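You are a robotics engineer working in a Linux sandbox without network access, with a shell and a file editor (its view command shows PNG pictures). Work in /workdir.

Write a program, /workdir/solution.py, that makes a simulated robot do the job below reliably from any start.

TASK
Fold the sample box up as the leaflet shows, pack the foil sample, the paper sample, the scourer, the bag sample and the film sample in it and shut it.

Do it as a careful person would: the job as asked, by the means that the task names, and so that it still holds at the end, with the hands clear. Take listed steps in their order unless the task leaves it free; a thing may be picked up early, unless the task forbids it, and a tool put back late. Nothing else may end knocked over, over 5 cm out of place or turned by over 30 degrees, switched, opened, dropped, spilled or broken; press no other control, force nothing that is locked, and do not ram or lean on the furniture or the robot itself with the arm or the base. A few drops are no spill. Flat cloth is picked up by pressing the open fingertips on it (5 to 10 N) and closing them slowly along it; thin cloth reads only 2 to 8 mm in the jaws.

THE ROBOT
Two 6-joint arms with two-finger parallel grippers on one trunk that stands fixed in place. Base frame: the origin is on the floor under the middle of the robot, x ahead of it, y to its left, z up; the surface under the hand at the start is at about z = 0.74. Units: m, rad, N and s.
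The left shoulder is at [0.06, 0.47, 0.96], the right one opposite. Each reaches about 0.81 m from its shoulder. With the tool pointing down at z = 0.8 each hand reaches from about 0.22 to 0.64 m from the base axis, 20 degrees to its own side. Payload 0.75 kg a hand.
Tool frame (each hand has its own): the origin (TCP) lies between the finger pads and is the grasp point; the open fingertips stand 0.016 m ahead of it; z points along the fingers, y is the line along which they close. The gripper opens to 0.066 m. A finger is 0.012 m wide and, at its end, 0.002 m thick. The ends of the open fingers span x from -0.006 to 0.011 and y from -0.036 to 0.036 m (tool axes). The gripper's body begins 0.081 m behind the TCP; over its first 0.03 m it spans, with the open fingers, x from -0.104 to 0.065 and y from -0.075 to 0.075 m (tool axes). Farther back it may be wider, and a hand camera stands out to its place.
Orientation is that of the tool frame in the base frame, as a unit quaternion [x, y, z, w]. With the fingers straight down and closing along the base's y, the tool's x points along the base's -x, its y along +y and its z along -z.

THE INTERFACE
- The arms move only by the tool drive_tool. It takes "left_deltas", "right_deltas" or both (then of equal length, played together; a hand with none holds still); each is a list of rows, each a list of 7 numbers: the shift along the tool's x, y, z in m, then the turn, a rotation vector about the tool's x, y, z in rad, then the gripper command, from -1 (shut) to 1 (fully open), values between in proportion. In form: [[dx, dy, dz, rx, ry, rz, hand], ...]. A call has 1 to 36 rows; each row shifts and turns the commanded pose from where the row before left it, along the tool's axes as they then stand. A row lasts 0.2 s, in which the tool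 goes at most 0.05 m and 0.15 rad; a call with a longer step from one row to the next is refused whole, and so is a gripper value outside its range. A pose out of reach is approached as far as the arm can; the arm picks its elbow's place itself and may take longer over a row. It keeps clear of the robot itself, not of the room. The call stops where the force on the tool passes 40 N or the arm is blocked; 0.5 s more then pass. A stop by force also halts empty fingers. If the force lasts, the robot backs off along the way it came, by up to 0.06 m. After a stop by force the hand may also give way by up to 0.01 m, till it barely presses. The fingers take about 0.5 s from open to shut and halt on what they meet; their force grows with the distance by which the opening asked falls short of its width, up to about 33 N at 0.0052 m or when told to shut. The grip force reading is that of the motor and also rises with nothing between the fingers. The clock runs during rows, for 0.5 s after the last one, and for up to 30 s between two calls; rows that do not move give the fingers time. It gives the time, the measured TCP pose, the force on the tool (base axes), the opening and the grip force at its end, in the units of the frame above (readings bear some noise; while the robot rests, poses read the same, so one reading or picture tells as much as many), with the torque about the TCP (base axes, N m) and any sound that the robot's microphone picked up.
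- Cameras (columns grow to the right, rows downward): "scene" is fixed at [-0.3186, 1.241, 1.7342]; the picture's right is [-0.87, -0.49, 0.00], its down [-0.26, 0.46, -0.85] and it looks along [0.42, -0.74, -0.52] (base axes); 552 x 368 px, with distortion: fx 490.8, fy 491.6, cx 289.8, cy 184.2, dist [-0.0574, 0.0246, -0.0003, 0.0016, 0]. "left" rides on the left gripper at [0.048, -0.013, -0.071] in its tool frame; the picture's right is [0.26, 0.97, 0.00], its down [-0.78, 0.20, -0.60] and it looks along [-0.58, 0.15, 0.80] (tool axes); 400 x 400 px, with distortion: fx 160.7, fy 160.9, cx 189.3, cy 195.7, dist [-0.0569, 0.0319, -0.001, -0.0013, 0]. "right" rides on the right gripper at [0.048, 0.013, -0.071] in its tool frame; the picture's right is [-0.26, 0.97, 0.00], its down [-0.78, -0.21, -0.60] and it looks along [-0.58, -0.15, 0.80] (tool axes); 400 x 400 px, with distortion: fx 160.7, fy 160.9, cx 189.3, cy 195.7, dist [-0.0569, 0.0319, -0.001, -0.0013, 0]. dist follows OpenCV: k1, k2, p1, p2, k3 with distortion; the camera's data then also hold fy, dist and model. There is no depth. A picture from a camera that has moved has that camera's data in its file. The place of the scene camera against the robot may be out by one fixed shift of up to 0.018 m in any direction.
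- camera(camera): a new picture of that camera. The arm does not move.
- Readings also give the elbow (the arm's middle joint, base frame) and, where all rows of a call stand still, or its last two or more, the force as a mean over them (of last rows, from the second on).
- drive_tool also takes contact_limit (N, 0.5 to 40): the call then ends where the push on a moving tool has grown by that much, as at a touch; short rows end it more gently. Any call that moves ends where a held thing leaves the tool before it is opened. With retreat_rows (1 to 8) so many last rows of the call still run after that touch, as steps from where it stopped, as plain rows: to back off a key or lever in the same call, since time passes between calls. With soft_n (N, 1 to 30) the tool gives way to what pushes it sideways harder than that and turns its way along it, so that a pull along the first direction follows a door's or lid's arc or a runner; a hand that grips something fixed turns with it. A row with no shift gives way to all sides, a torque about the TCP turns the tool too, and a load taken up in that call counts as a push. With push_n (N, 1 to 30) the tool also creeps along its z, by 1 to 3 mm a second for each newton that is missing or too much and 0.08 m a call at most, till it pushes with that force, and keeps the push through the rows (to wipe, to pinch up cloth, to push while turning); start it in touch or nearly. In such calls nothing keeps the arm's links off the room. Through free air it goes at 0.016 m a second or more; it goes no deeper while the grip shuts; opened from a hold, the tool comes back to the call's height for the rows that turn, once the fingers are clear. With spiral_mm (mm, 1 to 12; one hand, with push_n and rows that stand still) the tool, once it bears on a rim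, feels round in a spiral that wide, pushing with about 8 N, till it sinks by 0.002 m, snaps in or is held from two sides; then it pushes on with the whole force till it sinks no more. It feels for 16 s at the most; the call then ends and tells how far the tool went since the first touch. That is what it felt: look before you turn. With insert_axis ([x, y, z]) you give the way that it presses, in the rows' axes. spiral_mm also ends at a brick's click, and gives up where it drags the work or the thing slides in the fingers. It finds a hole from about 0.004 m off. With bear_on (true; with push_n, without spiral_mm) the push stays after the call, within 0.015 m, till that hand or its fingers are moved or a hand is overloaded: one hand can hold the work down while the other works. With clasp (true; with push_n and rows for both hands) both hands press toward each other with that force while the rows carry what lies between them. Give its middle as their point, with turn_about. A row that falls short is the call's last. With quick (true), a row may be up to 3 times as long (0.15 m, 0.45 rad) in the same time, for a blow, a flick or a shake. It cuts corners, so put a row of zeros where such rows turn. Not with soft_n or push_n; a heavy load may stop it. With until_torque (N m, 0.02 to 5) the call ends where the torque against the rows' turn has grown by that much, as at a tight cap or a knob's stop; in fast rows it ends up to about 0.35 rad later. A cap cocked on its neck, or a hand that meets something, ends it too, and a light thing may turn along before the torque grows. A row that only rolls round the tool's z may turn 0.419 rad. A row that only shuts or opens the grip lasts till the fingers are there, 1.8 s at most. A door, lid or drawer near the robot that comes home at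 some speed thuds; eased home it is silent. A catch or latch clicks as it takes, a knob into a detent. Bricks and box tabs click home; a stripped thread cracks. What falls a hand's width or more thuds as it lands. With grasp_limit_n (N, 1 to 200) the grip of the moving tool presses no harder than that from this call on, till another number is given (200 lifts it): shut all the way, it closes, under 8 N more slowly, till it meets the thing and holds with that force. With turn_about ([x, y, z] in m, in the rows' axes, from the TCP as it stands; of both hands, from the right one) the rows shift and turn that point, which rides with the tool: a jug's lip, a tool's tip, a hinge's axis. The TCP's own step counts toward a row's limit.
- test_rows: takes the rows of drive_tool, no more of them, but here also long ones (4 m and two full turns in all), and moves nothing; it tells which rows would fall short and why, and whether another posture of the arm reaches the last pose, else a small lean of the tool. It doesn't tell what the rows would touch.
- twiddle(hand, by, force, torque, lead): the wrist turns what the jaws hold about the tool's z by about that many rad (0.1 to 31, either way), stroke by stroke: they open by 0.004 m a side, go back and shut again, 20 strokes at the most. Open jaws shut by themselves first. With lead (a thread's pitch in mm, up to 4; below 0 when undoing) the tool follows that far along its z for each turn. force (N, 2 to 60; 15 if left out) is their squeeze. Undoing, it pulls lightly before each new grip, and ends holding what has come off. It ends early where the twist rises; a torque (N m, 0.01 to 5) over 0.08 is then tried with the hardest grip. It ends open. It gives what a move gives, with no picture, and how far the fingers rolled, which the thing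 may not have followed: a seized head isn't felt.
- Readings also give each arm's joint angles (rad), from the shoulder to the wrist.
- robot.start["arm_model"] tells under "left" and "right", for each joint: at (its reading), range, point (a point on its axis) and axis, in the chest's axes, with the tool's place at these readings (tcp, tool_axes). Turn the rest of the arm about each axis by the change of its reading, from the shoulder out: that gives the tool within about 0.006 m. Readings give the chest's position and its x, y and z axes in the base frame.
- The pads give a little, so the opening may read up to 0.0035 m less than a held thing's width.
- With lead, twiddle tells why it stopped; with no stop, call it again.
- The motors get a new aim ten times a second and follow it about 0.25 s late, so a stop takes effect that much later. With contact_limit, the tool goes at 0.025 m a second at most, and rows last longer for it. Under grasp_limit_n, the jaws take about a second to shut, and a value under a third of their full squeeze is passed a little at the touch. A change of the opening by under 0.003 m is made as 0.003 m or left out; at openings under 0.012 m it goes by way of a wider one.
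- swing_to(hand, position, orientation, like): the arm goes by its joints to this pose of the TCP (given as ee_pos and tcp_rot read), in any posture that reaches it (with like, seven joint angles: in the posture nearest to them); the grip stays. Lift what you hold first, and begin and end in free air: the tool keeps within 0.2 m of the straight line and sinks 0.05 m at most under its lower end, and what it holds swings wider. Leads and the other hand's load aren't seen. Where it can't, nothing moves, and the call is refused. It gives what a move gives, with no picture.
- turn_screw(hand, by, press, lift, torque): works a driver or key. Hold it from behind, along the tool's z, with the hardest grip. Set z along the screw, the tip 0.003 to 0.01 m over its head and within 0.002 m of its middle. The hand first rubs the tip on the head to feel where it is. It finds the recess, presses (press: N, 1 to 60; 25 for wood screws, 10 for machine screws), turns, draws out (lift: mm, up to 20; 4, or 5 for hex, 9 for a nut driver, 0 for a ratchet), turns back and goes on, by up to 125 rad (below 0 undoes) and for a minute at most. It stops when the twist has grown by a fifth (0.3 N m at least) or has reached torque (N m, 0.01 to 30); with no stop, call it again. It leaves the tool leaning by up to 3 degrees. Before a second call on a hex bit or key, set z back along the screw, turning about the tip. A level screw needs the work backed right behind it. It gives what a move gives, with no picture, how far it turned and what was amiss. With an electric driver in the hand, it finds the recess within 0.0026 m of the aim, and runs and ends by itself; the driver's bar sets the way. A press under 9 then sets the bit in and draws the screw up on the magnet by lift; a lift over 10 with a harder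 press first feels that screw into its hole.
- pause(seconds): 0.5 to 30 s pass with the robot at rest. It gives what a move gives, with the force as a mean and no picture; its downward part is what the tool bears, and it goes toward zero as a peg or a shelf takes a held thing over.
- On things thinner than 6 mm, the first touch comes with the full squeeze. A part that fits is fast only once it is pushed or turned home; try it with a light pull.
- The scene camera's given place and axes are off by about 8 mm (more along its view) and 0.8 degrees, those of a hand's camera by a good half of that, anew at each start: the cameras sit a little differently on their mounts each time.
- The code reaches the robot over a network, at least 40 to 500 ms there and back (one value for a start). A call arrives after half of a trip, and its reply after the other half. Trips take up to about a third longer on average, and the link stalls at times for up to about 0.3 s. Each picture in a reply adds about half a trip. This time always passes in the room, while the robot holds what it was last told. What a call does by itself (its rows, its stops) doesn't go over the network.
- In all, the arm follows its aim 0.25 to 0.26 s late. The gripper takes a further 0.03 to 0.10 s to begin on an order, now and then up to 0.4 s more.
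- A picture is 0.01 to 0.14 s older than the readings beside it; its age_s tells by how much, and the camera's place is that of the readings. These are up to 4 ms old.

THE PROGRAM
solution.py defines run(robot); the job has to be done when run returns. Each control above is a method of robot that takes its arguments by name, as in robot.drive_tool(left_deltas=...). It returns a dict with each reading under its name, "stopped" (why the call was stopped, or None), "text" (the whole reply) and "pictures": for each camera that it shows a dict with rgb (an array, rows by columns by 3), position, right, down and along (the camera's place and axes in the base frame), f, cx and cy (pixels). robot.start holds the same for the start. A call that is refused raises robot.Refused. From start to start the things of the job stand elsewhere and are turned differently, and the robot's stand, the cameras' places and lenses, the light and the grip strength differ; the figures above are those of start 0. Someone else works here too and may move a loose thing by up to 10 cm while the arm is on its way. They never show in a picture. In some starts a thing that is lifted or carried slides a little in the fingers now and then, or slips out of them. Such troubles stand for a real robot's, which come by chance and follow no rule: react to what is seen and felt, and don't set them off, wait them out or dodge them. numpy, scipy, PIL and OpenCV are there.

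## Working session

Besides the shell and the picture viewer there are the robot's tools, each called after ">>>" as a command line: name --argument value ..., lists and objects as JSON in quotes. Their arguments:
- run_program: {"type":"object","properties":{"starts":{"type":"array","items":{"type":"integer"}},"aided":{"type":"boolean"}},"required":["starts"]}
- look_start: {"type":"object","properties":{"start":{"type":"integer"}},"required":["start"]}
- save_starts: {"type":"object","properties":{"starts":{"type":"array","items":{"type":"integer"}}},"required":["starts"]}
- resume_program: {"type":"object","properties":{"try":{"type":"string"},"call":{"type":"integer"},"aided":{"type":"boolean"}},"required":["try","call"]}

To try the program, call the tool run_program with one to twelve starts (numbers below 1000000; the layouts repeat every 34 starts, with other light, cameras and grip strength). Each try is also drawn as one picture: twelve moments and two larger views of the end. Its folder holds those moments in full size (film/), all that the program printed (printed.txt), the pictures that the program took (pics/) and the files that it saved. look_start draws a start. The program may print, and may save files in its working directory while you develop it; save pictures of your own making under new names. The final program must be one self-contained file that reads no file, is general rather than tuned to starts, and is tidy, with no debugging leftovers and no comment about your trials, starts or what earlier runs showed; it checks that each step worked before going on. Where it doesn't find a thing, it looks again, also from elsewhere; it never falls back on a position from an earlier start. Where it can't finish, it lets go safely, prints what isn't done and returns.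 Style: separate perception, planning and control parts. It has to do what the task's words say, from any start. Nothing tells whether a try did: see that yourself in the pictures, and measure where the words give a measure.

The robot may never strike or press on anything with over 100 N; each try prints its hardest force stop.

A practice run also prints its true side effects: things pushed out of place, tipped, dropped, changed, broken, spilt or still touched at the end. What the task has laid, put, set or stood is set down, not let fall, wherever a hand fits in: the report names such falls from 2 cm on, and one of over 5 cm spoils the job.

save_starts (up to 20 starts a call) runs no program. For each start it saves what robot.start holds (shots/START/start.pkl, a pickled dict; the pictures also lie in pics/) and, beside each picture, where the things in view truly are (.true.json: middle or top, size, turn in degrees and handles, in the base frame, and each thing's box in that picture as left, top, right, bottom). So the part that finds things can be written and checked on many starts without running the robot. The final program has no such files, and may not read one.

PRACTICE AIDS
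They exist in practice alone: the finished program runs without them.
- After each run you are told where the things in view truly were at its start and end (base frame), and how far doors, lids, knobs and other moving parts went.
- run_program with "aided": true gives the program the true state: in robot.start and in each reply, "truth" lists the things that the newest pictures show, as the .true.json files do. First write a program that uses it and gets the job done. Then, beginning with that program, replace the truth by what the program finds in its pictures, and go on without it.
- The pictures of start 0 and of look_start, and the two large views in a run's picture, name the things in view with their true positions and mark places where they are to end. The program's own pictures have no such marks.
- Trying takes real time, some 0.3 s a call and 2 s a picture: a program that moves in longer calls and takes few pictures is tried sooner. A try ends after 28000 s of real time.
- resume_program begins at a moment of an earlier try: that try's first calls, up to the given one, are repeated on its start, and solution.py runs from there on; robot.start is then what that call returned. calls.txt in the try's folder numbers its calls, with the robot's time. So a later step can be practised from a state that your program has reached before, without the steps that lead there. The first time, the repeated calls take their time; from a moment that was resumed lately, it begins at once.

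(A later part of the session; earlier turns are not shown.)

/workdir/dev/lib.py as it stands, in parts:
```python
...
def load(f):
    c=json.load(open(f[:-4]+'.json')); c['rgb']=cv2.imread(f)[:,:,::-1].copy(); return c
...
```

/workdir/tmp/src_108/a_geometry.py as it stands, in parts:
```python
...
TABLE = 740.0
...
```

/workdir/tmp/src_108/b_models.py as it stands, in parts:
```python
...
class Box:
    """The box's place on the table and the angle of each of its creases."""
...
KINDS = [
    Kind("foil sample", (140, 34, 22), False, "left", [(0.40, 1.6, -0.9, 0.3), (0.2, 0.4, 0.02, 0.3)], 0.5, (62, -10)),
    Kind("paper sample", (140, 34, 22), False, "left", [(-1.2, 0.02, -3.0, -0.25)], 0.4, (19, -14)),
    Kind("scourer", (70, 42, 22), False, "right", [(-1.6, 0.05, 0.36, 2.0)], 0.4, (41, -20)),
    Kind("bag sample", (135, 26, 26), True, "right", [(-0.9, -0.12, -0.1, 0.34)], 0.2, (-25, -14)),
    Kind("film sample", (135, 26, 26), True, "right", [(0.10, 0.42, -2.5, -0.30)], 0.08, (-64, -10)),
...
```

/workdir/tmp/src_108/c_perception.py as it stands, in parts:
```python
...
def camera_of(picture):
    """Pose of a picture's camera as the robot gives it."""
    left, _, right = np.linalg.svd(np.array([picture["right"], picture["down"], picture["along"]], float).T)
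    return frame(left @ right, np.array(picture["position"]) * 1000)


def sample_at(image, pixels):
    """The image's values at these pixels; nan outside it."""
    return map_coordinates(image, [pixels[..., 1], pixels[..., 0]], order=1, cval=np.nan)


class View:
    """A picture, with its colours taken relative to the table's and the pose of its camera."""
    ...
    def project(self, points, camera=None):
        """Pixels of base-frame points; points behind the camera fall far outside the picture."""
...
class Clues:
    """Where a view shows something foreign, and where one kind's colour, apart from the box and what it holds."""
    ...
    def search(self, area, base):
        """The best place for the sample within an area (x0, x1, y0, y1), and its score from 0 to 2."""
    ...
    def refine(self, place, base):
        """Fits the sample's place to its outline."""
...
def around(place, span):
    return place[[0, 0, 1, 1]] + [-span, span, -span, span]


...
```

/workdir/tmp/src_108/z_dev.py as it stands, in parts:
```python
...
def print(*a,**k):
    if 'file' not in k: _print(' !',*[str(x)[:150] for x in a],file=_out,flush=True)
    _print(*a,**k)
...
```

```bash
cd /workdir; grep -n -B12 -A22 '^KINDS' src/b_models.py; cat tmp/scores4.py; cat tmp/d241.py; cat dev/lk.py; cat src/z_dev.py; cat mk.sh
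```

```text
196-        cuts = np.linspace(-0.5, 0.5, 5) * self.length
197-        self.shape = Shape([(0, section * self.size[1:], low, high) for low, high in zip(cuts, cuts[1:])], 4)
198-        self.shape.points = np.roll(self.shape.points, 1, 1)
199-        self.shape.directions = np.roll(self.shape.directions, 1, 1)
200-
201-    def pose(self, place, base=0.0):
202-        """Pose of its middle, x along its length, when it lies at a place `base` above the table."""
203-        return on_table(*place, base + self.height / 2)
204-
205-
206-# hues: bounds (low, high, low, high) of log(R/G) and log(B/G) against the table's; share: how much of the
207-# thing has that colour; slot: its x and y in the box frame (the scourer's is on top of the two cartons).
208:KINDS = [
209-    Kind("foil sample", (140, 34, 22), False, "left", [(0.40, 1.6, -0.9, 0.3), (0.2, 0.4, 0.02, 0.3)], 0.5, (62, -10)),
210-    Kind("paper sample", (140, 34, 22), False, "left", [(-1.2, 0.02, -3.0, -0.25)], 0.4, (19, -14)),
211-    Kind("scourer", (70, 42, 22), False, "right", [(-1.6, 0.05, 0.36, 2.0)], 0.4, (41, -20)),
212-    Kind("bag sample", (135, 26, 26), True, "right", [(-0.9, -0.12, -0.1, 0.34)], 0.2, (-25, -14)),
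213-    Kind("film sample", (135, 26, 26), True, "right", [(0.10, 0.42, -2.5, -0.30)], 0.08, (-64, -10)),
214-]
215-
216-
exec(open('/workdir/dev/lk.py').read())
S=pickle.load(open('tmp/spots.pkl','rb')); K={k.name:k for k in KINDS}
R=[r for r in pickle.load(open('tmp/scores.pkl','rb')) if r[3]=='bag sample' and r[7]>.85 and (r[5]>215 or r[6]<60)]
print(len(R))
kind=K['bag sample']
V=[((-0.9,-0.10,0.05,0.34),0.2),((-0.9,-0.10,0.0,0.34),0.2),((-0.9,-0.10,-0.05,0.34),0.2),((-0.9,-0.12,-0.1,0.34),0.2),((-0.9,-0.08,0.0,0.34),0.2),((-0.9,-0.10,0.05,0.34),0.15),((-0.9,-0.10,0.0,0.34),0.17)]
out=[[] for _ in V]
for r in sorted(R,key=lambda r:r[8])[:45]+sorted(R,key=lambda r:-r[12])[:25]:
    s=S[r[0]]; l=s['l']; tp=s['tp']; v=view_of(l)
    m=cv2.dilate(v.covers(kind.shape,kind.pose(tp)[None]).astype(np.uint8),np.ones((21,21)))>0
    for o,(h,sh) in zip(out,V):
        kind.hues=[h]; kind.share=sh
        c=Clues(v,kind,Box(*l['box']),{})
        sc,p=c.search(around(tp,40),0)
        c.foreign=np.where(m,0,c.foreign); c.colour=np.where(m,0,c.colour).astype(np.float32)
        o.append((sc,c.search(around(tp,120),0)[0]))
for o,v in zip(out,V):
    o=np.array(o); print(v,'true',np.sort(o[:,0])[[0,1,2,5,10,20]].round(2),'false',np.sort(o[:,1])[[-20,-10,-5,-2,-1]].round(2))
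exec(open('/workdir/dev/lk.py').read())
from PIL import Image
job=state('104_start241',636)
L=[l for l in looks('104_start241') if l['n'] in (638,640,648,658)]
kind=[k for k in KINDS if k.name=='bag sample'][0]
rows=[]
for l in L:
    v=view_of(l); c=Clues(v,kind,job.box,job.packed); known=l['lying']['bag sample']
    s,p=c.search(around(known,120),0)
    seen=v.covers(kind.shape,kind.pose(np.array([284,-476,163.]))[None])&np.isfinite(c.foreign)
    print(l['n'],round(s,2),p,c.refine(p,0).round(1),c.show(kind.pose(known)),'col',c.colour[seen].mean().round(2),'for',c.foreign[seen].mean().round(2),kind.share)
    g=lambda a:np.repeat((np.nan_to_num(a,nan=.4)*255).astype(np.uint8)[:,:,None],3,2)
    rows.append(np.vstack([l['picture']['rgb'],g(c.foreign),g(c.colour.astype(float))]))
Image.fromarray(np.hstack(rows)).save('tmp/m0.png')
exec(open('/workdir/dev/lib.py').read())
def rundir(r): return sorted(glob.glob('/workdir/runs/%s*'%r))[-1]
def looks(r): return pickle.load(open(rundir(r)+'/looks.pkl','rb'))
def log(r): return pickle.load(open(rundir(r)+'/log.pkl','rb'))
def view_of(l): return View(l['picture'],l['camera'],l['hue'])
NAMES={n:n.replace('far','left').replace('near','right').replace('wing','lid wing').replace('flap','lid flap') for n in PANELS}
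def true_angles(l): return {n:l['truth'][m]['now'] for n,m in NAMES.items() if m in l['truth'] and 'now' in l['truth'][m]}
def tbox(l,off=(2,7.7,.6)):
    b=l['truth']['sample box']; return Box(np.array([b['centre'][0]*1000,b['centre'][1]*1000,wrap(b['yaw']+180)])+off,true_angles(l))
def draw_all(l,box,k=2,crop=None,alledges=False):
    v=view_of(l); o=v.outline(box.shape,box.frames()); im=cv2.resize(l['picture']['rgb'],None,fx=k,fy=k,interpolation=cv2.INTER_CUBIC)
    inner,outer=(sample_at(v.card,o.pixels+j*o.normals) for j in (-3,3))
    if alledges:
        for p in v.project(box.shape.placed(box.frames())): cv2.circle(im,(int((p[0]+.5)*k),int((p[1]+.5)*k)),0,(0,0,255),-1)
    for p,i,u in zip(o.pixels,inner,outer): cv2.circle(im,(int((p[0]+.5)*k),int((p[1]+.5)*k)),1,(0,255,0) if i>.5 and u<.5 else (255,0,0) if i<.4 or u>.6 else (255,255,0),-1)
    return im if crop is None else im[:crop*k]
class _U(pickle.Unpickler):
    def persistent_load(s,p): return None if p=='robot' else KINDS[p] if isinstance(p,int) else globals()[p]
def state(r,n=None):
    fs=sorted(glob.glob(rundir(r)+'/state_*.pkl'),key=lambda f:int(f.split('_')[-1][:-4]))
    if not fs: return state(*re.findall(r"\('(\d+_start\d+)', ?(\d+)\)",open(rundir(r)+'/solution.py').read())[0][:1])
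    return _U(open(fs[-1] if n is None else rundir(r)+'/state_%d.pkl'%n,'rb')).load()[0]
def trace(r,a,b,hands=HANDS,parts=(),off=None):
    job=state(r); G=log(r); L=looks(r)
    off=gauge(r) if off is None else off
    for n,c,k,rep,T in G:
        if a<=n<=b and 'time' in rep:
            box=tbox(dict(truth=T),off); s=''
            for h in hands:
                q=np.delete(np.array(rep[h+'_joint angles']),2); p=apply(inverse(box.pose)@job.arms[h].true_pose(q),[4,0,16])
                s+=' %s(%.0f %.0f %.0f)g%.0f/%.0f F(%.0f %.0f %.0f)'%(h[0],*p,rep[h+'_finger_gap']*1000,rep[h+'_grasp_force'],*rep[h+'_ft_force'])
            print(n,c[:2],'t%.0f'%rep['time'],'[%.0f %.0f %.1f]'%tuple(box.place),s,*['%.0f'%box.angles[p] for p in parts],rep['stopped'] or '')
def gauge(r):
    e=np.array([[float(x) for x in m] for m in re.findall(r' e\((\S+) (\S+) (\S+)\)',open(rundir(r)+'/out.txt').read())]); return np.median(e,0) if len(e) else np.zeros(3)


# ---------------- dev hooks
import pickle, traceback, sys, io
_out=open('out.txt','w'); _T={}; _log=[]; _n=[0]; _looks=[]; _job=[None]
def P(*a): print(*a,file=_out,flush=True)
_NAMES={n:n.replace('far','left').replace('near','right').replace('wing','lid wing').replace('flap','lid flap') for n in PANELS}
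def _note(r):
    for t in r.get('truth',None) or []: _T[t['name'].replace('sample box ','')]={**t,'n':_n[0]}
_call=Link.call
def _logged(self,control,**k):
    _n[0]+=1
    r,problem=_call(self,control,**k); _note(r)
    _log.append((_n[0],control,k,{a:b for a,b in r.items() if a not in('pictures','truth')},dict(_T)))
    if r.get('stopped') or 'out of reach' in r['text']: P('  #%d STOP'%_n[0],(r['stopped'] or [l for l in r['text'].split('\n') if 'out of reach' in l][0])[:130])
    for l in r['text'].split('\n'):
        if l.startswith('heard'): P('  #%d'%_n[0],l)
    return r,problem
Link.call=_logged
_photo=Arm.photograph
def _photograph(self,table_hue=None):
    v,q=_photo(self,table_hue); v.tag=len(_looks)
    _looks.append(dict(n=_n[0],hand=self.hand,picture=self.link.readings['pictures'][self.hand],camera=v.camera,hue=v.table_hue,q=q,tool=self.true_pose(q),gap=self.gap,truth=dict(_T),box=(_job[0].box.place,_job[0].box.angles),step=_job[0].step,lying={k.name:p for k,p in _job[0].lying.items()}))
    return v,q
Arm.photograph=_photograph
def _ab(n): return ''.join(w[0] for w in n.split())+('d' if n=='lid' else '')
def _true_place():
    b=_T.get('sample box'); return None if b is None else np.array([b['centre'][0]*1000,b['centre'][1]*1000,wrap(b['yaw']+180)])
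_update=Job.update_box
def _update_box(self,views,loose):
    before=self.box
    for v in views: _looks[v.tag].update(loose=loose,group=views[0].tag)
    try: _update(self,views,loose)
    finally:
        b=self.box; tp=_true_place(); tr=lambda n:_T.get(_NAMES[n],{}).get('now')
        names=[n for n in PANELS if n in loose or (tr(n) is not None and abs(tr(n)-b.angles[n])>4.5 and _T[_NAMES[n]]['n']>_n[0]-4)]
        P('  #%d t%.0f'%(_n[0],self.left.link.readings['time']),np.round(b.place,1).tolist(),'' if tp is None else 'e(%.0f %.0f %.1f)'%tuple(b.place-tp),'a%.2f'%box_agreement(views,b),' '.join('%s%s=%.0f%s'%('' if n in loose else '~',_ab(n),b.angles[n],'' if tr(n) is None else '/%.0f'%tr(n)) for n in names))
Job.update_box=_update_box
def _wrap_move(name):
    f=globals()[name]
    def g(*a,**k):
        r=f(*a,**k); P('  #%d %s'%(_n[0],name),*[x for x in a if isinstance(x,str)],*[x.name for x in a if isinstance(x,Kind)],'' if r is None else r,*(['g%.1f'%a[0].gap] if name=='pick_up' else [])); return r
    globals()[name]=g
for _name in ('pick_up','latch_front_wall'): _wrap_move(_name)
_print=print
def print(*a,**k):
    if 'file' not in k: _print(' !',*[str(x)[:150] for x in a],file=_out,flush=True)
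    _print(*a,**k)
class _Pk(pickle.Pickler):
    def persistent_id(s,o):
        if isinstance(o,type) and globals().get(o.__name__) is o and o.__module__==Job.__module__: return o.__name__
        if o is _job[0].left.link.robot: return 'robot'
        if isinstance(o,Kind): return KINDS.index(o)
def _save(job,k):
    r=job.left.link.readings; keep=r.pop('pictures',None)
    with open('state_%d.pkl'%_n[0],'wb') as f: _Pk(f).dump((job,k,_n[0],_T))
    r['pictures']=keep
def _load(f,robot):
    class U(pickle.Unpickler):
        def persistent_load(s,p): return robot if p=='robot' else KINDS[p] if isinstance(p,int) else globals()[p]
    return U(open(f,'rb')).load()
def run(robot):
    if RESUME:
        job,first,_n[0],T=_load('/workdir/runs/%s/state_%d.pkl'%RESUME,robot); _T.update(T)
    else: job,first=Job(robot),0
    _job[0]=job; _note(robot.start)
    try:
        for k,(name,step) in list(enumerate(job.steps()))[first:]:
            if STOP and STOP in name: break
            job.step=name; P('%d #%d t%.0f %s'%(k,_n[0],job.left.link.readings['time'],name)); step(); _save(job,k+1)
            if k==0: P('  cal',np.round(job.box.place,1),'' if _true_place() is None else np.round(job.box.place-_true_place(),1),*[np.degrees(a.errors[:6]).round(1) for a in job.arms.values()])
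            if k==1: P('  ',*['%s%s'%(n[:2],np.round(p-([*np.array(_T[n]['centre'][:2])*1000,_T[n]['yaw']] if n in _T else 0)).astype(int)) for n,p in ((k.name,p) for k,p in job.lying.items())])
    except Trouble as e:
        P('FAILED',e)
        if type(robot).__name__=='Mock': raise
        job.left.link.call('camera',camera='scene')
    except Exception:
        if type(robot).__name__=='Mock': raise
        P(traceback.format_exc()[-900:])
    finally:
        P('end #%d t%.0f'%(_n[0],job.left.link.readings['time']),' '.join('%s=%.0f'%(_ab(n),_T[m]['now']) for n,m in _NAMES.items() if m in _T and 'now' in _T[m]))
        pickle.dump(_log,open('log.pkl','wb')); pickle.dump(_looks,open('looks.pkl','wb'))
#!/bin/sh
# sh mk.sh [final | STOP [RUN CALL]]
cd /workdir; cat src/[a-f]_*.py > solution.py
[ "$1" = final ] && exit
cat src/z_dev.py >> solution.py
if [ -n "$2" ]; then echo "RESUME=('$2',$3)" >> solution.py; else echo "RESUME=None" >> solution.py; fi
echo "STOP='$1'" >> solution.py
[ -f src/zz_exp.py ] && cat src/zz_exp.py >> solution.py
exit 0
```

```bash
cd /workdir; python3 - <<'E'
from PIL import Image
import glob
a=sorted(glob.glob('runs/108_start324/pics/*_right.png'))
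print([x[-13:-10] for x in a])
b=sorted(glob.glob('runs/108_start309/pics/*_right.png'))
print([x.split('/')[-1][:4] for x in b][-30:])
sel=a[11:14]+a[-9:-4]+b[11:13]+b[-2:]
M=Image.new('RGB',(1600,1200))
for i,f in enumerate(sel):
    M.paste(Image.open(f).convert('RGB'),(400*(i%4),400*(i//4)))
M.save('tmp/a.png')
E
```

```text
['000', '029', '032', '034', '037', '039', '042', '044', '047', '049', '052', '055', '057', '059', '069', '072', '091', '093', '096', '098', '100', '103', '105', '107', '110', '112']
['586_', '602_', '604_', '619_', '621_', '636_', '638_', '647_', '649_', '658_', '660_', '678_', '680_', '740_', '742_', '766_', '768_', '783_', '785_', '787_', '790_', '792_', '794_', '796_', '798_', '800_', '802_', '804_', '806_', '808_']
```

View /workdir/tmp/a.png

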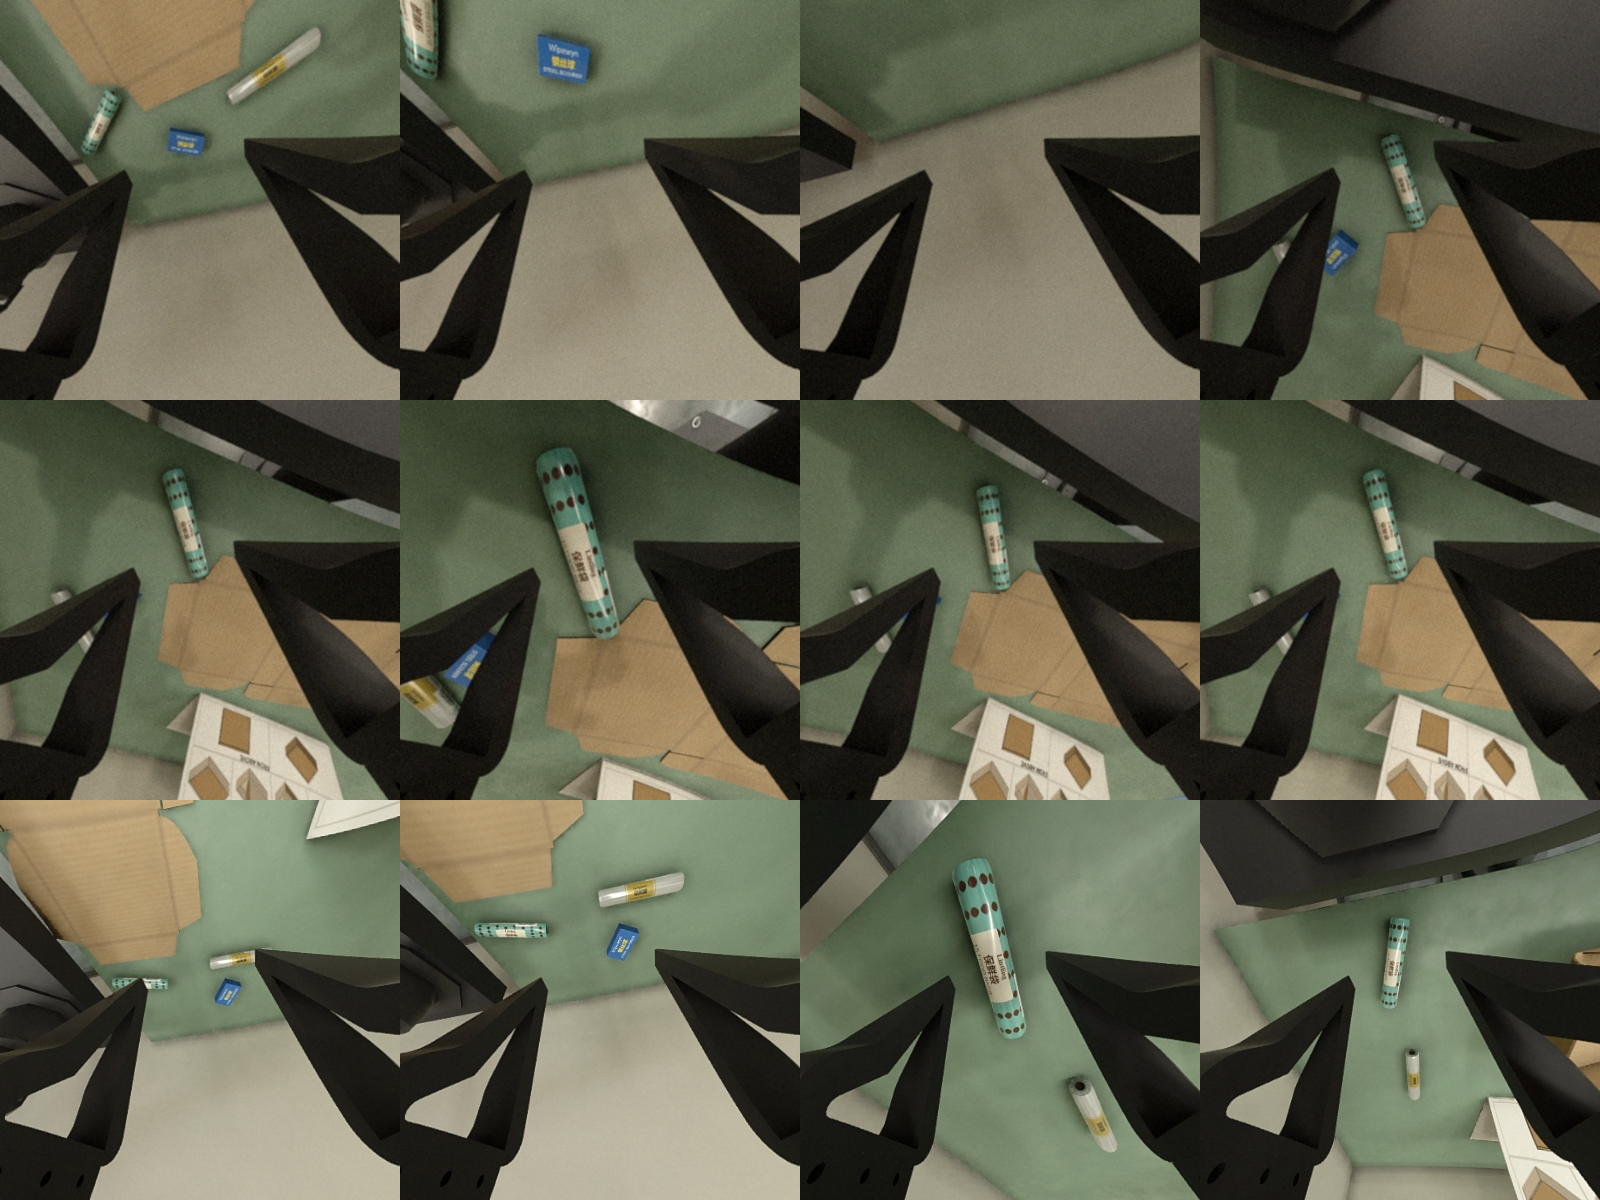

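```bash
cd /workdir; cat runs/108_start324/pics/100_right.json | head -c 900; echo; cat > tmp/d324.py <<'E'
exec(open('/workdir/dev/lk.py').read())
import json
from PIL import Image
def pic(f):
    p=json.load(open(f[:-4]+'.json')); p['rgb']=np.array(Image.open(f).convert('RGB')); return p
kind=[k for k in KINDS if k.name=='bag sample'][0]
rows=[]
for run,first,ns,tp,bp in (('108_start324','052',['098','100','103','112'],(271,-337,35),(400,28,8)),('108_start309','052',['802','806'],(275,-479,-17),(389,25,-1))):
    fs=sorted(glob.glob('runs/%s/pics/*_right.png'%run))
    p=pic(fs[10]); hue=View(p,camera_of(p)).table_hue; print(hue)
    for n in ns:
        p=pic('runs/%s/pics/%s_right.png'%(run,n)); v=View(p,camera_of(p),hue)
        col=[]
        for h in ((-0.9,-0.12,-0.1,0.34),(-0.9,-0.10,0.05,0.34)):
            kind.hues=[h]; c=Clues(v,kind,Box(bp),{})
            s,pl=c.search(around(np.array(tp,float),120),0)
            print(run,n,h,round(s,2),pl,c.refine(pl,0).round(1))
            col.append(c.colour)
        g=lambda a:np.repeat((np.nan_to_num(a,nan=.4)*255).astype(np.uint8)[:,:,None],3,2)
        rows.append(np.vstack([p['rgb'],g(c.foreign),g(col[0].astype(float)),g(col[1].astype(float))]))
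Image.fromarray(np.hstack(rows)).resize((1800,1200)).save('tmp/m0.png')
E
python3 tmp/d324.py
```

```text
{"position": [0.2405, -0.3543, 0.9957], "right": [-0.4277, 0.9021, -0.0576], "down": [0.8182, 0.4134, 0.3996], "along": [0.3843, 0.1239, -0.9149], "f": 160.7, "cx": 189.3, "cy": 195.7, "fy": 160.9, "dist": [-0.0569, 0.0319, -0.001, -0.0013, 0], "model": "radial", "age_s": 0.083}
[-0.1  -0.21]
108_start324 098 (-0.9, -0.12, -0.1, 0.34) 1.32 [ 279. -345.   42.] [ 277.7 -347.4   44.3]
108_start324 098 (-0.9, -0.1, 0.05, 0.34) 1.11 [ 275. -341.   36.] [ 273.2 -341.2   32.3]
108_start324 100 (-0.9, -0.12, -0.1, 0.34) 1.37 [ 271. -353.   42.] [ 268.  -354.9   42.1]
108_start324 100 (-0.9, -0.1, 0.05, 0.34) 1.19 [ 271. -345.   36.] [ 263.2 -347.7   33.4]
108_start324 103 (-0.9, -0.12, -0.1, 0.34) 1.35 [ 275. -349.   42.] [ 268.8 -354.5   43. ]
108_start324 103 (-0.9, -0.1, 0.05, 0.34) 1.27 [ 267. -345.   30.] [ 262.9 -347.    31.8]
108_start324 112 (-0.9, -0.12, -0.1, 0.34) 1.33 [ 279. -345.   42.] [ 272.4 -352.8   44.1]
108_start324 112 (-0.9, -0.1, 0.05, 0.34) 0.99 [ 271. -341.   36.] [ 265.8 -344.8   32.5]
[-0.11 -0.17]
108_start309 802 (-0.9, -0.12, -0.1, 0.34) 1.31 [ 271. -475.  156.] [ 269.1 -471.8  158.6]
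108_start309 802 (-0.9, -0.1, 0.05, 0.34) 0.49 [ 267. -471.  156.] [ 268.5 -471.3  158.9]
108_start309 806 (-0.9, -0.12, -0.1, 0.34) 1.45 [ 223. -459.    6.] [ 222.9 -457.4    5.2]
108_start309 806 (-0.9, -0.1, 0.05, 0.34) 0.72 [ 223. -455.    6.] [ 223.  -455.3    5.8]
```

View /workdir/tmp/m0.png

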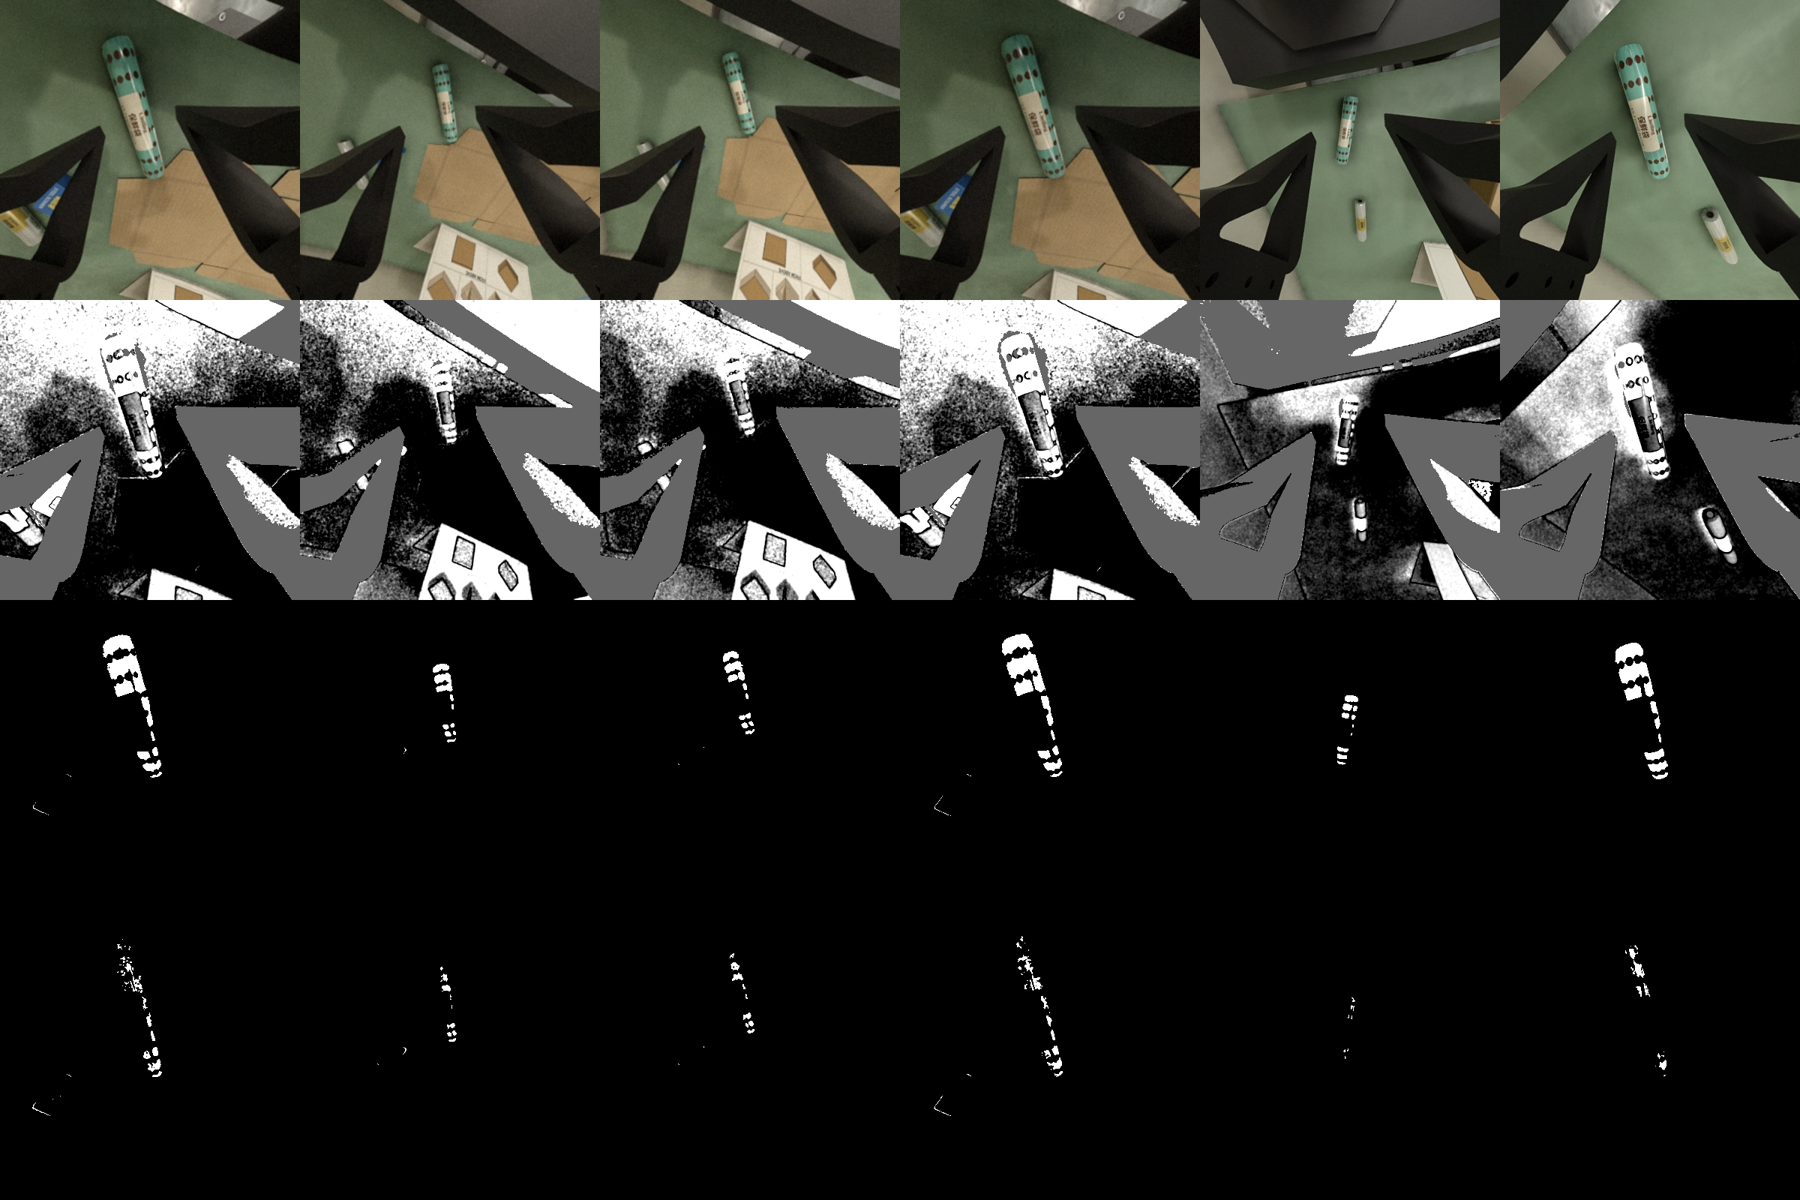

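```bash
cd /workdir; cat tmp/scores.py; echo ------; cat tmp/scores2.py | head -40; ls -la tmp/spots.pkl; python3 -c "import matplotlib; print(matplotlib.__version__)"; nproc; sed -n '75,140p' src/c_perception.py
```

```text
exec(open('/workdir/dev/lk.py').read())
import sys
out=[]
for d in sorted(glob.glob('runs/104_*')+glob.glob('runs/099_*')+glob.glob('runs/096_*')+glob.glob('runs/101_*')):
    r=d[5:]
    try: L=looks(r); off=gauge(r)
    except Exception as e: print(r,e); continue
    for l in L:
        if 'group' in l or not (l['step'].startswith('pack the') or l['step'].startswith('clear') or l['step'].startswith('find the samples')): continue
        v=view_of(l); box=Box(l['box'][0],l['box'][1])
        for kind in KINDS:
            if kind.hand!=l['hand'] or kind.name not in l['truth']: continue
            if l['step'].startswith('pack') and kind.name not in l['step']: continue
            t=l['truth'][kind.name]
            tp=np.array([t['centre'][0]*1000,t['centre'][1]*1000,t['yaw']])+off
            if t['n']!=l['n'] or t['centre'][2]>0.757 or lies_inside(kind,kind.pose(tp),box): continue
            out.append(dict(run=r,n=l['n'],kind=kind.name,tp=tp,l={k:l[k] for k in ('picture','camera','hue','tool','box','step')}))
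print(len(out)); pickle.dump(out,open('tmp/spots.pkl','wb'))
------
exec(open('/workdir/dev/lk.py').read())
S=pickle.load(open('tmp/spots.pkl','rb')); K={k.name:k for k in KINDS}
res=[]
for i,s in enumerate(S):
    l=s['l']; kind=K[s['kind']]; tp=s['tp']
    v=view_of(l); box=Box(*l['box'])
    px=v.project(apply(kind.pose(tp),kind.shape.points))
    vis=np.isfinite(sample_at(v.other,px)).mean()
    c=Clues(v,kind,box,{})
    sc,p=c.search(around(tp,120),0); q=c.refine(p,0)
    e=q-tp; e[2]=wrap(e[2],180); loc=rot('z',-tp[2])[:2,:2]@e[:2]
    m=cv2.dilate(v.covers(kind.shape,kind.pose(tp)[None]).astype(np.uint8),np.ones((21,21)))>0
    c.foreign=np.where(m,0,c.foreign); c.colour=np.where(m,0,c.colour).astype(np.float32)
    fs,fp=c.search(around(tp,120),0)
    res.append((i,s['run'],s['n'],kind.name,l['step'][:4],l['tool'][2,3]-TABLE,np.linalg.norm(l['tool'][:2,3]-tp[:2]),vis,sc,loc[0],loc[1],e[2],fs,np.linalg.norm(fp[:2]-tp[:2])))
pickle.dump(res,open('tmp/scores.pkl','wb'))
-rw-r--r-- 1 agent agent 409868480 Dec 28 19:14 tmp/spots.pkl
2
        mask = np.zeros(np.array(self.light.shape) * fine, np.uint8)
        corners = np.round(((pixels + 0.5) * fine - 0.5) * 16).astype(np.int32)
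        for piece in shape.pieces:
            cv2.fillConvexPoly(mask, cv2.convexHull(corners[piece]), 1, shift=4)
        return mask

    def covers(self, shape, frames):
        """Where the picture would show a shape with its parts in these frames."""
        return self.draw(shape, self.project(shape.placed(frames))) > 0

    def outline(self, shape, frames, camera=None):
        """The shape's edge points that lie on its silhouette, with the outward normals there."""
        pixels = self.project(shape.placed(frames), camera)
        along = self.project(shape.placed(frames, along=1.0), camera) - pixels
        normals = along[:, ::-1] * [1, -1] / (np.linalg.norm(along, axis=1, keepdims=True) + 1e-9)
        mask = self.draw(shape, pixels, FINE)

        def covered(offset):
            spots = (pixels + offset * normals + 0.5) * FINE - 0.5
            return map_coordinates(mask, spots.T[::-1], order=0, cval=1).astype(int)

        sense = covered(-3) - covered(3)
        normals *= sense[:, None]
        chosen = np.flatnonzero(shape.plain & (sense != 0) & (covered(0.7) == 0))
        return Edges(chosen, pixels[chosen], normals[chosen])

    def misfit(self, shape, frames, edges, camera=None):
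        """By how many pixels the shape's edge points miss the edges found for them."""
        pixels = self.project(shape.placed(frames, edges.chosen), camera)
        return ((pixels - edges.pixels) * edges.normals).sum(1)


def find_edges(member, outline, reach):
    """Moves an outline's points along their normals to where `member` falls from 1 to 0."""
    offsets = np.arange(-reach - 3.5, reach + 3.6, 0.5)
    profile = sample_at(member, outline.pixels[:, None] + offsets[:, None] * outline.normals[:, None])
    windows = np.lib.stride_tricks.sliding_window_view(profile, 13, axis=1)
    fall = np.nan_to_num(windows @ np.array([1, 1, 1, 1, 1, 1, 0, -1, -1, -1, -1, -1, -1]) / 6)
    offsets = offsets[6:-6]
    best = 1 + (fall * np.exp(-(offsets / reach) ** 2 / 5))[:, 1:-1].argmax(1)
    before, peak, after = (fall[np.arange(len(best)), best + k] for k in (-1, 0, 1))
    good = (peak > 0.4) & (np.minimum(before, after) > 0.3) & (np.maximum(before, after) < peak + 0.03)
    offset = offsets[best] + np.clip((after - before) / np.maximum(2 * peak - before - after, 1e-3) / 4, -0.5, 0.5)
    pixels = outline.pixels + offset[:, None] * outline.normals
    return Edges(outline.chosen[good], pixels[good], outline.normals[good])


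def agreement(member, outline):
    """Counts the outline's points that the picture bears out and those that it contradicts."""
    inner, outer = (sample_at(member, outline.pixels + k * outline.normals) for k in (-3, 3))
    return np.array([((inner > 0.5) & (outer < 0.5)).sum(), ((inner < 0.4) | (outer > 0.8)).sum()])


def box_agreement(views, box):
    """The share of the box's visible outline that these views bear out."""
    agreed, contradicted = sum(agreement(view.card, view.outline(box.shape, box.frames())) for view in views)
    return agreed / (agreed + contradicted + 3)


def search_box(views, box, span, turn):
    """The place, within `span` and `turn` of the box's, at which its silhouette covers the card best."""
    step = span / 12
    moves = np.mgrid[-span:span + 1:step, -span:span + 1:step, 0:1].reshape(3, -1).T
    yaws = box.place[2] + np.linspace(-turn, turn, 2 * int(turn / step * 3) + 1)
    scores = np.zeros((len(yaws), len(moves)))
    for view in views:Traceback (most recent call last):
  File "<string>", line 1, in <module>
    import matplotlib; print(matplotlib.__version__)
    ^^^^^^^^^^^^^^^^^
ModuleNotFoundError: No module named 'matplotlib'
```

```bash
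cd /workdir; cat > tmp/sh1.py <<'E'
exec(open('/workdir/dev/lk.py').read())
import json
from PIL import Image
def pic(f):
    p=json.load(open(f[:-4]+'.json')); p['rgb']=np.array(Image.open(f).convert('RGB')); return p
for d in sorted(glob.glob('runs/108_*')+glob.glob('runs/100_*')):
    fs=sorted(glob.glob(d+'/pics/*_right.png'),key=lambda f:int(f.split('/')[-1].split('_')[0]))
    p=pic(fs[10]); hue=View(p,camera_of(p)).table_hue
    H=[]
    for f in fs[11:14]+fs[-14:-2]:
        p=pic(f); v=View(p,camera_of(p),hue)
        g=np.mgrid[215:600:4,-560:-340:4].reshape(2,-1).T
        px=v.project(np.c_[g,np.full(len(g),TABLE)])
        h=np.stack([sample_at(v.hue[...,0],px),sample_at(v.hue[...,1],px),sample_at(v.light,px)],1)
        h=h[np.isfinite(h).all(1)]; H.append(h[(h[:,0]<0.12)&(h[:,1]<0.12)])
    H=np.vstack(H); s=''
    for lo in (3.9,4.1,4.3,4.5,4.7,4.9,5.1):
        m=(H[:,2]>lo)&(H[:,2]<=lo+.2)
        s+=' |%5.2f %5.2f'%tuple(np.median(H[m,:2],0)) if m.sum()>40 else ' |           '
    print(d[-3:],hue.round(2),s)
E
python3 tmp/sh1.py
```

```text
204 [-0.09 -0.16]  |-0.01 -0.11 |-0.03 -0.09 |-0.02 -0.07 |-0.01 -0.05 | 0.01  0.03 | 0.10  0.08 | 0.09  0.10
206 [-0.14 -0.15]  | 0.09 -0.00 | 0.03 -0.04 |-0.00 -0.04 |-0.02 -0.05 |-0.02 -0.04 |-0.01 -0.03 |-0.01 -0.01
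208 [-0.14 -0.13]  | 0.03 -0.06 | 0.01 -0.06 |-0.03 -0.06 |-0.04 -0.07 |-0.02 -0.04 |-0.01 -0.02 | 0.09  0.07
213 [-0.07 -0.2 ]  | 0.02 -0.13 | 0.01 -0.11 |-0.01 -0.09 |-0.01 -0.07 |-0.01 -0.05 |-0.01 -0.04 | 0.09  0.07
215 [-0.07 -0.23]  | 0.11 -0.05 | 0.07 -0.11 | 0.00 -0.12 |-0.01 -0.09 |-0.02 -0.06 |-0.01 -0.04 | 0.09  0.06
218 [-0.12 -0.18]  | 0.02 -0.08 |-0.03 -0.09 |-0.03 -0.08 |-0.02 -0.05 |-0.00 -0.03 | 0.08  0.08 | 0.10  0.10
220 [-0.08 -0.16]  | 0.03 -0.07 |-0.02 -0.09 |-0.03 -0.07 |-0.03 -0.06 |-0.01 -0.03 |-0.01 -0.01 | 0.10  0.09
224 [-0.16 -0.09]  |-0.01 -0.06 |-0.04 -0.07 |-0.04 -0.06 |-0.02 -0.04 |-0.01 -0.02 | 0.08  0.07 | 0.11  0.09
228 [-0.03 -0.2 ]  | 0.02 -0.10 |-0.01 -0.10 |-0.02 -0.08 |-0.01 -0.05 | 0.00 -0.02 | 0.07  0.08 | 0.10  0.09
230 [-0.08 -0.19]  | 0.04 -0.10 | 0.01 -0.09 |-0.02 -0.09 |-0.02 -0.07 |-0.01 -0.05 | 0.01  0.03 | 0.10  0.08
232 [-0.07 -0.17]  |-0.01 -0.12 |-0.02 -0.08 |-0.03 -0.08 |-0.02 -0.05 |-0.01 -0.03 | 0.10  0.07 | 0.11  0.09
235 [-0.08 -0.15]  | 0.04 -0.10 | 0.03 -0.07 |-0.01 -0.08 |-0.02 -0.07 |-0.02 -0.05 |-0.01 -0.03 |-0.07  0.05
307 [-0.07 -0.22]  | 0.00 -0.09 |-0.01 -0.09 |-0.01 -0.07 |-0.00 -0.03 | 0.00 -0.00 | 0.11  0.09 | 0.10  0.10
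309 [-0.11 -0.17]  | 0.00 -0.10 |-0.02 -0.13 |-0.04 -0.11 |-0.04 -0.09 |-0.02 -0.04 |-0.02 -0.04 |-0.01  0.00
311 [-0.09 -0.17]  | 0.01 -0.09 |-0.00 -0.08 |-0.02 -0.07 |-0.02 -0.06 |-0.00 -0.03 | 0.01 -0.00 | 0.10  0.09
312 [-0.08 -0.23]  |-0.01 -0.11 |-0.01 -0.09 |-0.02 -0.07 |-0.01 -0.05 | 0.00 -0.01 | 0.02  0.06 | 0.10  0.10
313 [-0.07 -0.24]  | 0.04 -0.12 | 0.01 -0.12 |-0.01 -0.09 |-0.01 -0.08 |-0.00 -0.05 |-0.00  0.05 | 0.11  0.10
314 [-0.13 -0.14]  |-0.03 -0.14 |-0.03 -0.12 |-0.04 -0.09 |-0.02 -0.07 |-0.01 -0.05 | 0.08  0.05 | 0.10  0.08
316 [-0.05 -0.18]  | 0.10 -0.05 | 0.04 -0.10 | 0.01 -0.08 |-0.01 -0.06 |-0.01 -0.05 |-0.01 -0.03 | 0.09  0.07
318 [-0.12 -0.19]  | 0.00 -0.10 |-0.03 -0.10 |-0.04 -0.09 |-0.03 -0.07 |-0.01 -0.04 |-0.01 -0.03 | 0.10  0.09
319 [-0.16 -0.13]  | 0.06 -0.02 | 0.02 -0.04 |-0.02 -0.08 |-0.02 -0.06 |-0.02 -0.04 |-0.01 -0.03 |-0.06  0.06
321 [-0.07 -0.19]  | 0.01 -0.15 |-0.01 -0.14 |-0.02 -0.12 |-0.02 -0.07 |-0.01 -0.05 |-0.01 -0.04 |-0.00  0.05
323 [-0.07 -0.17]  | 0.11  0.05 | 0.02 -0.09 |-0.02 -0.09 |-0.02 -0.06 |-0.01 -0.05 |-0.01 -0.04 | 0.10  0.07
324 [-0.1  -0.21]  | 0.00 -0.09 |-0.03 -0.11 |-0.03 -0.10 |-0.02 -0.06 |-0.01 -0.04 | 0.00 -0.01 | 0.11  0.10
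```

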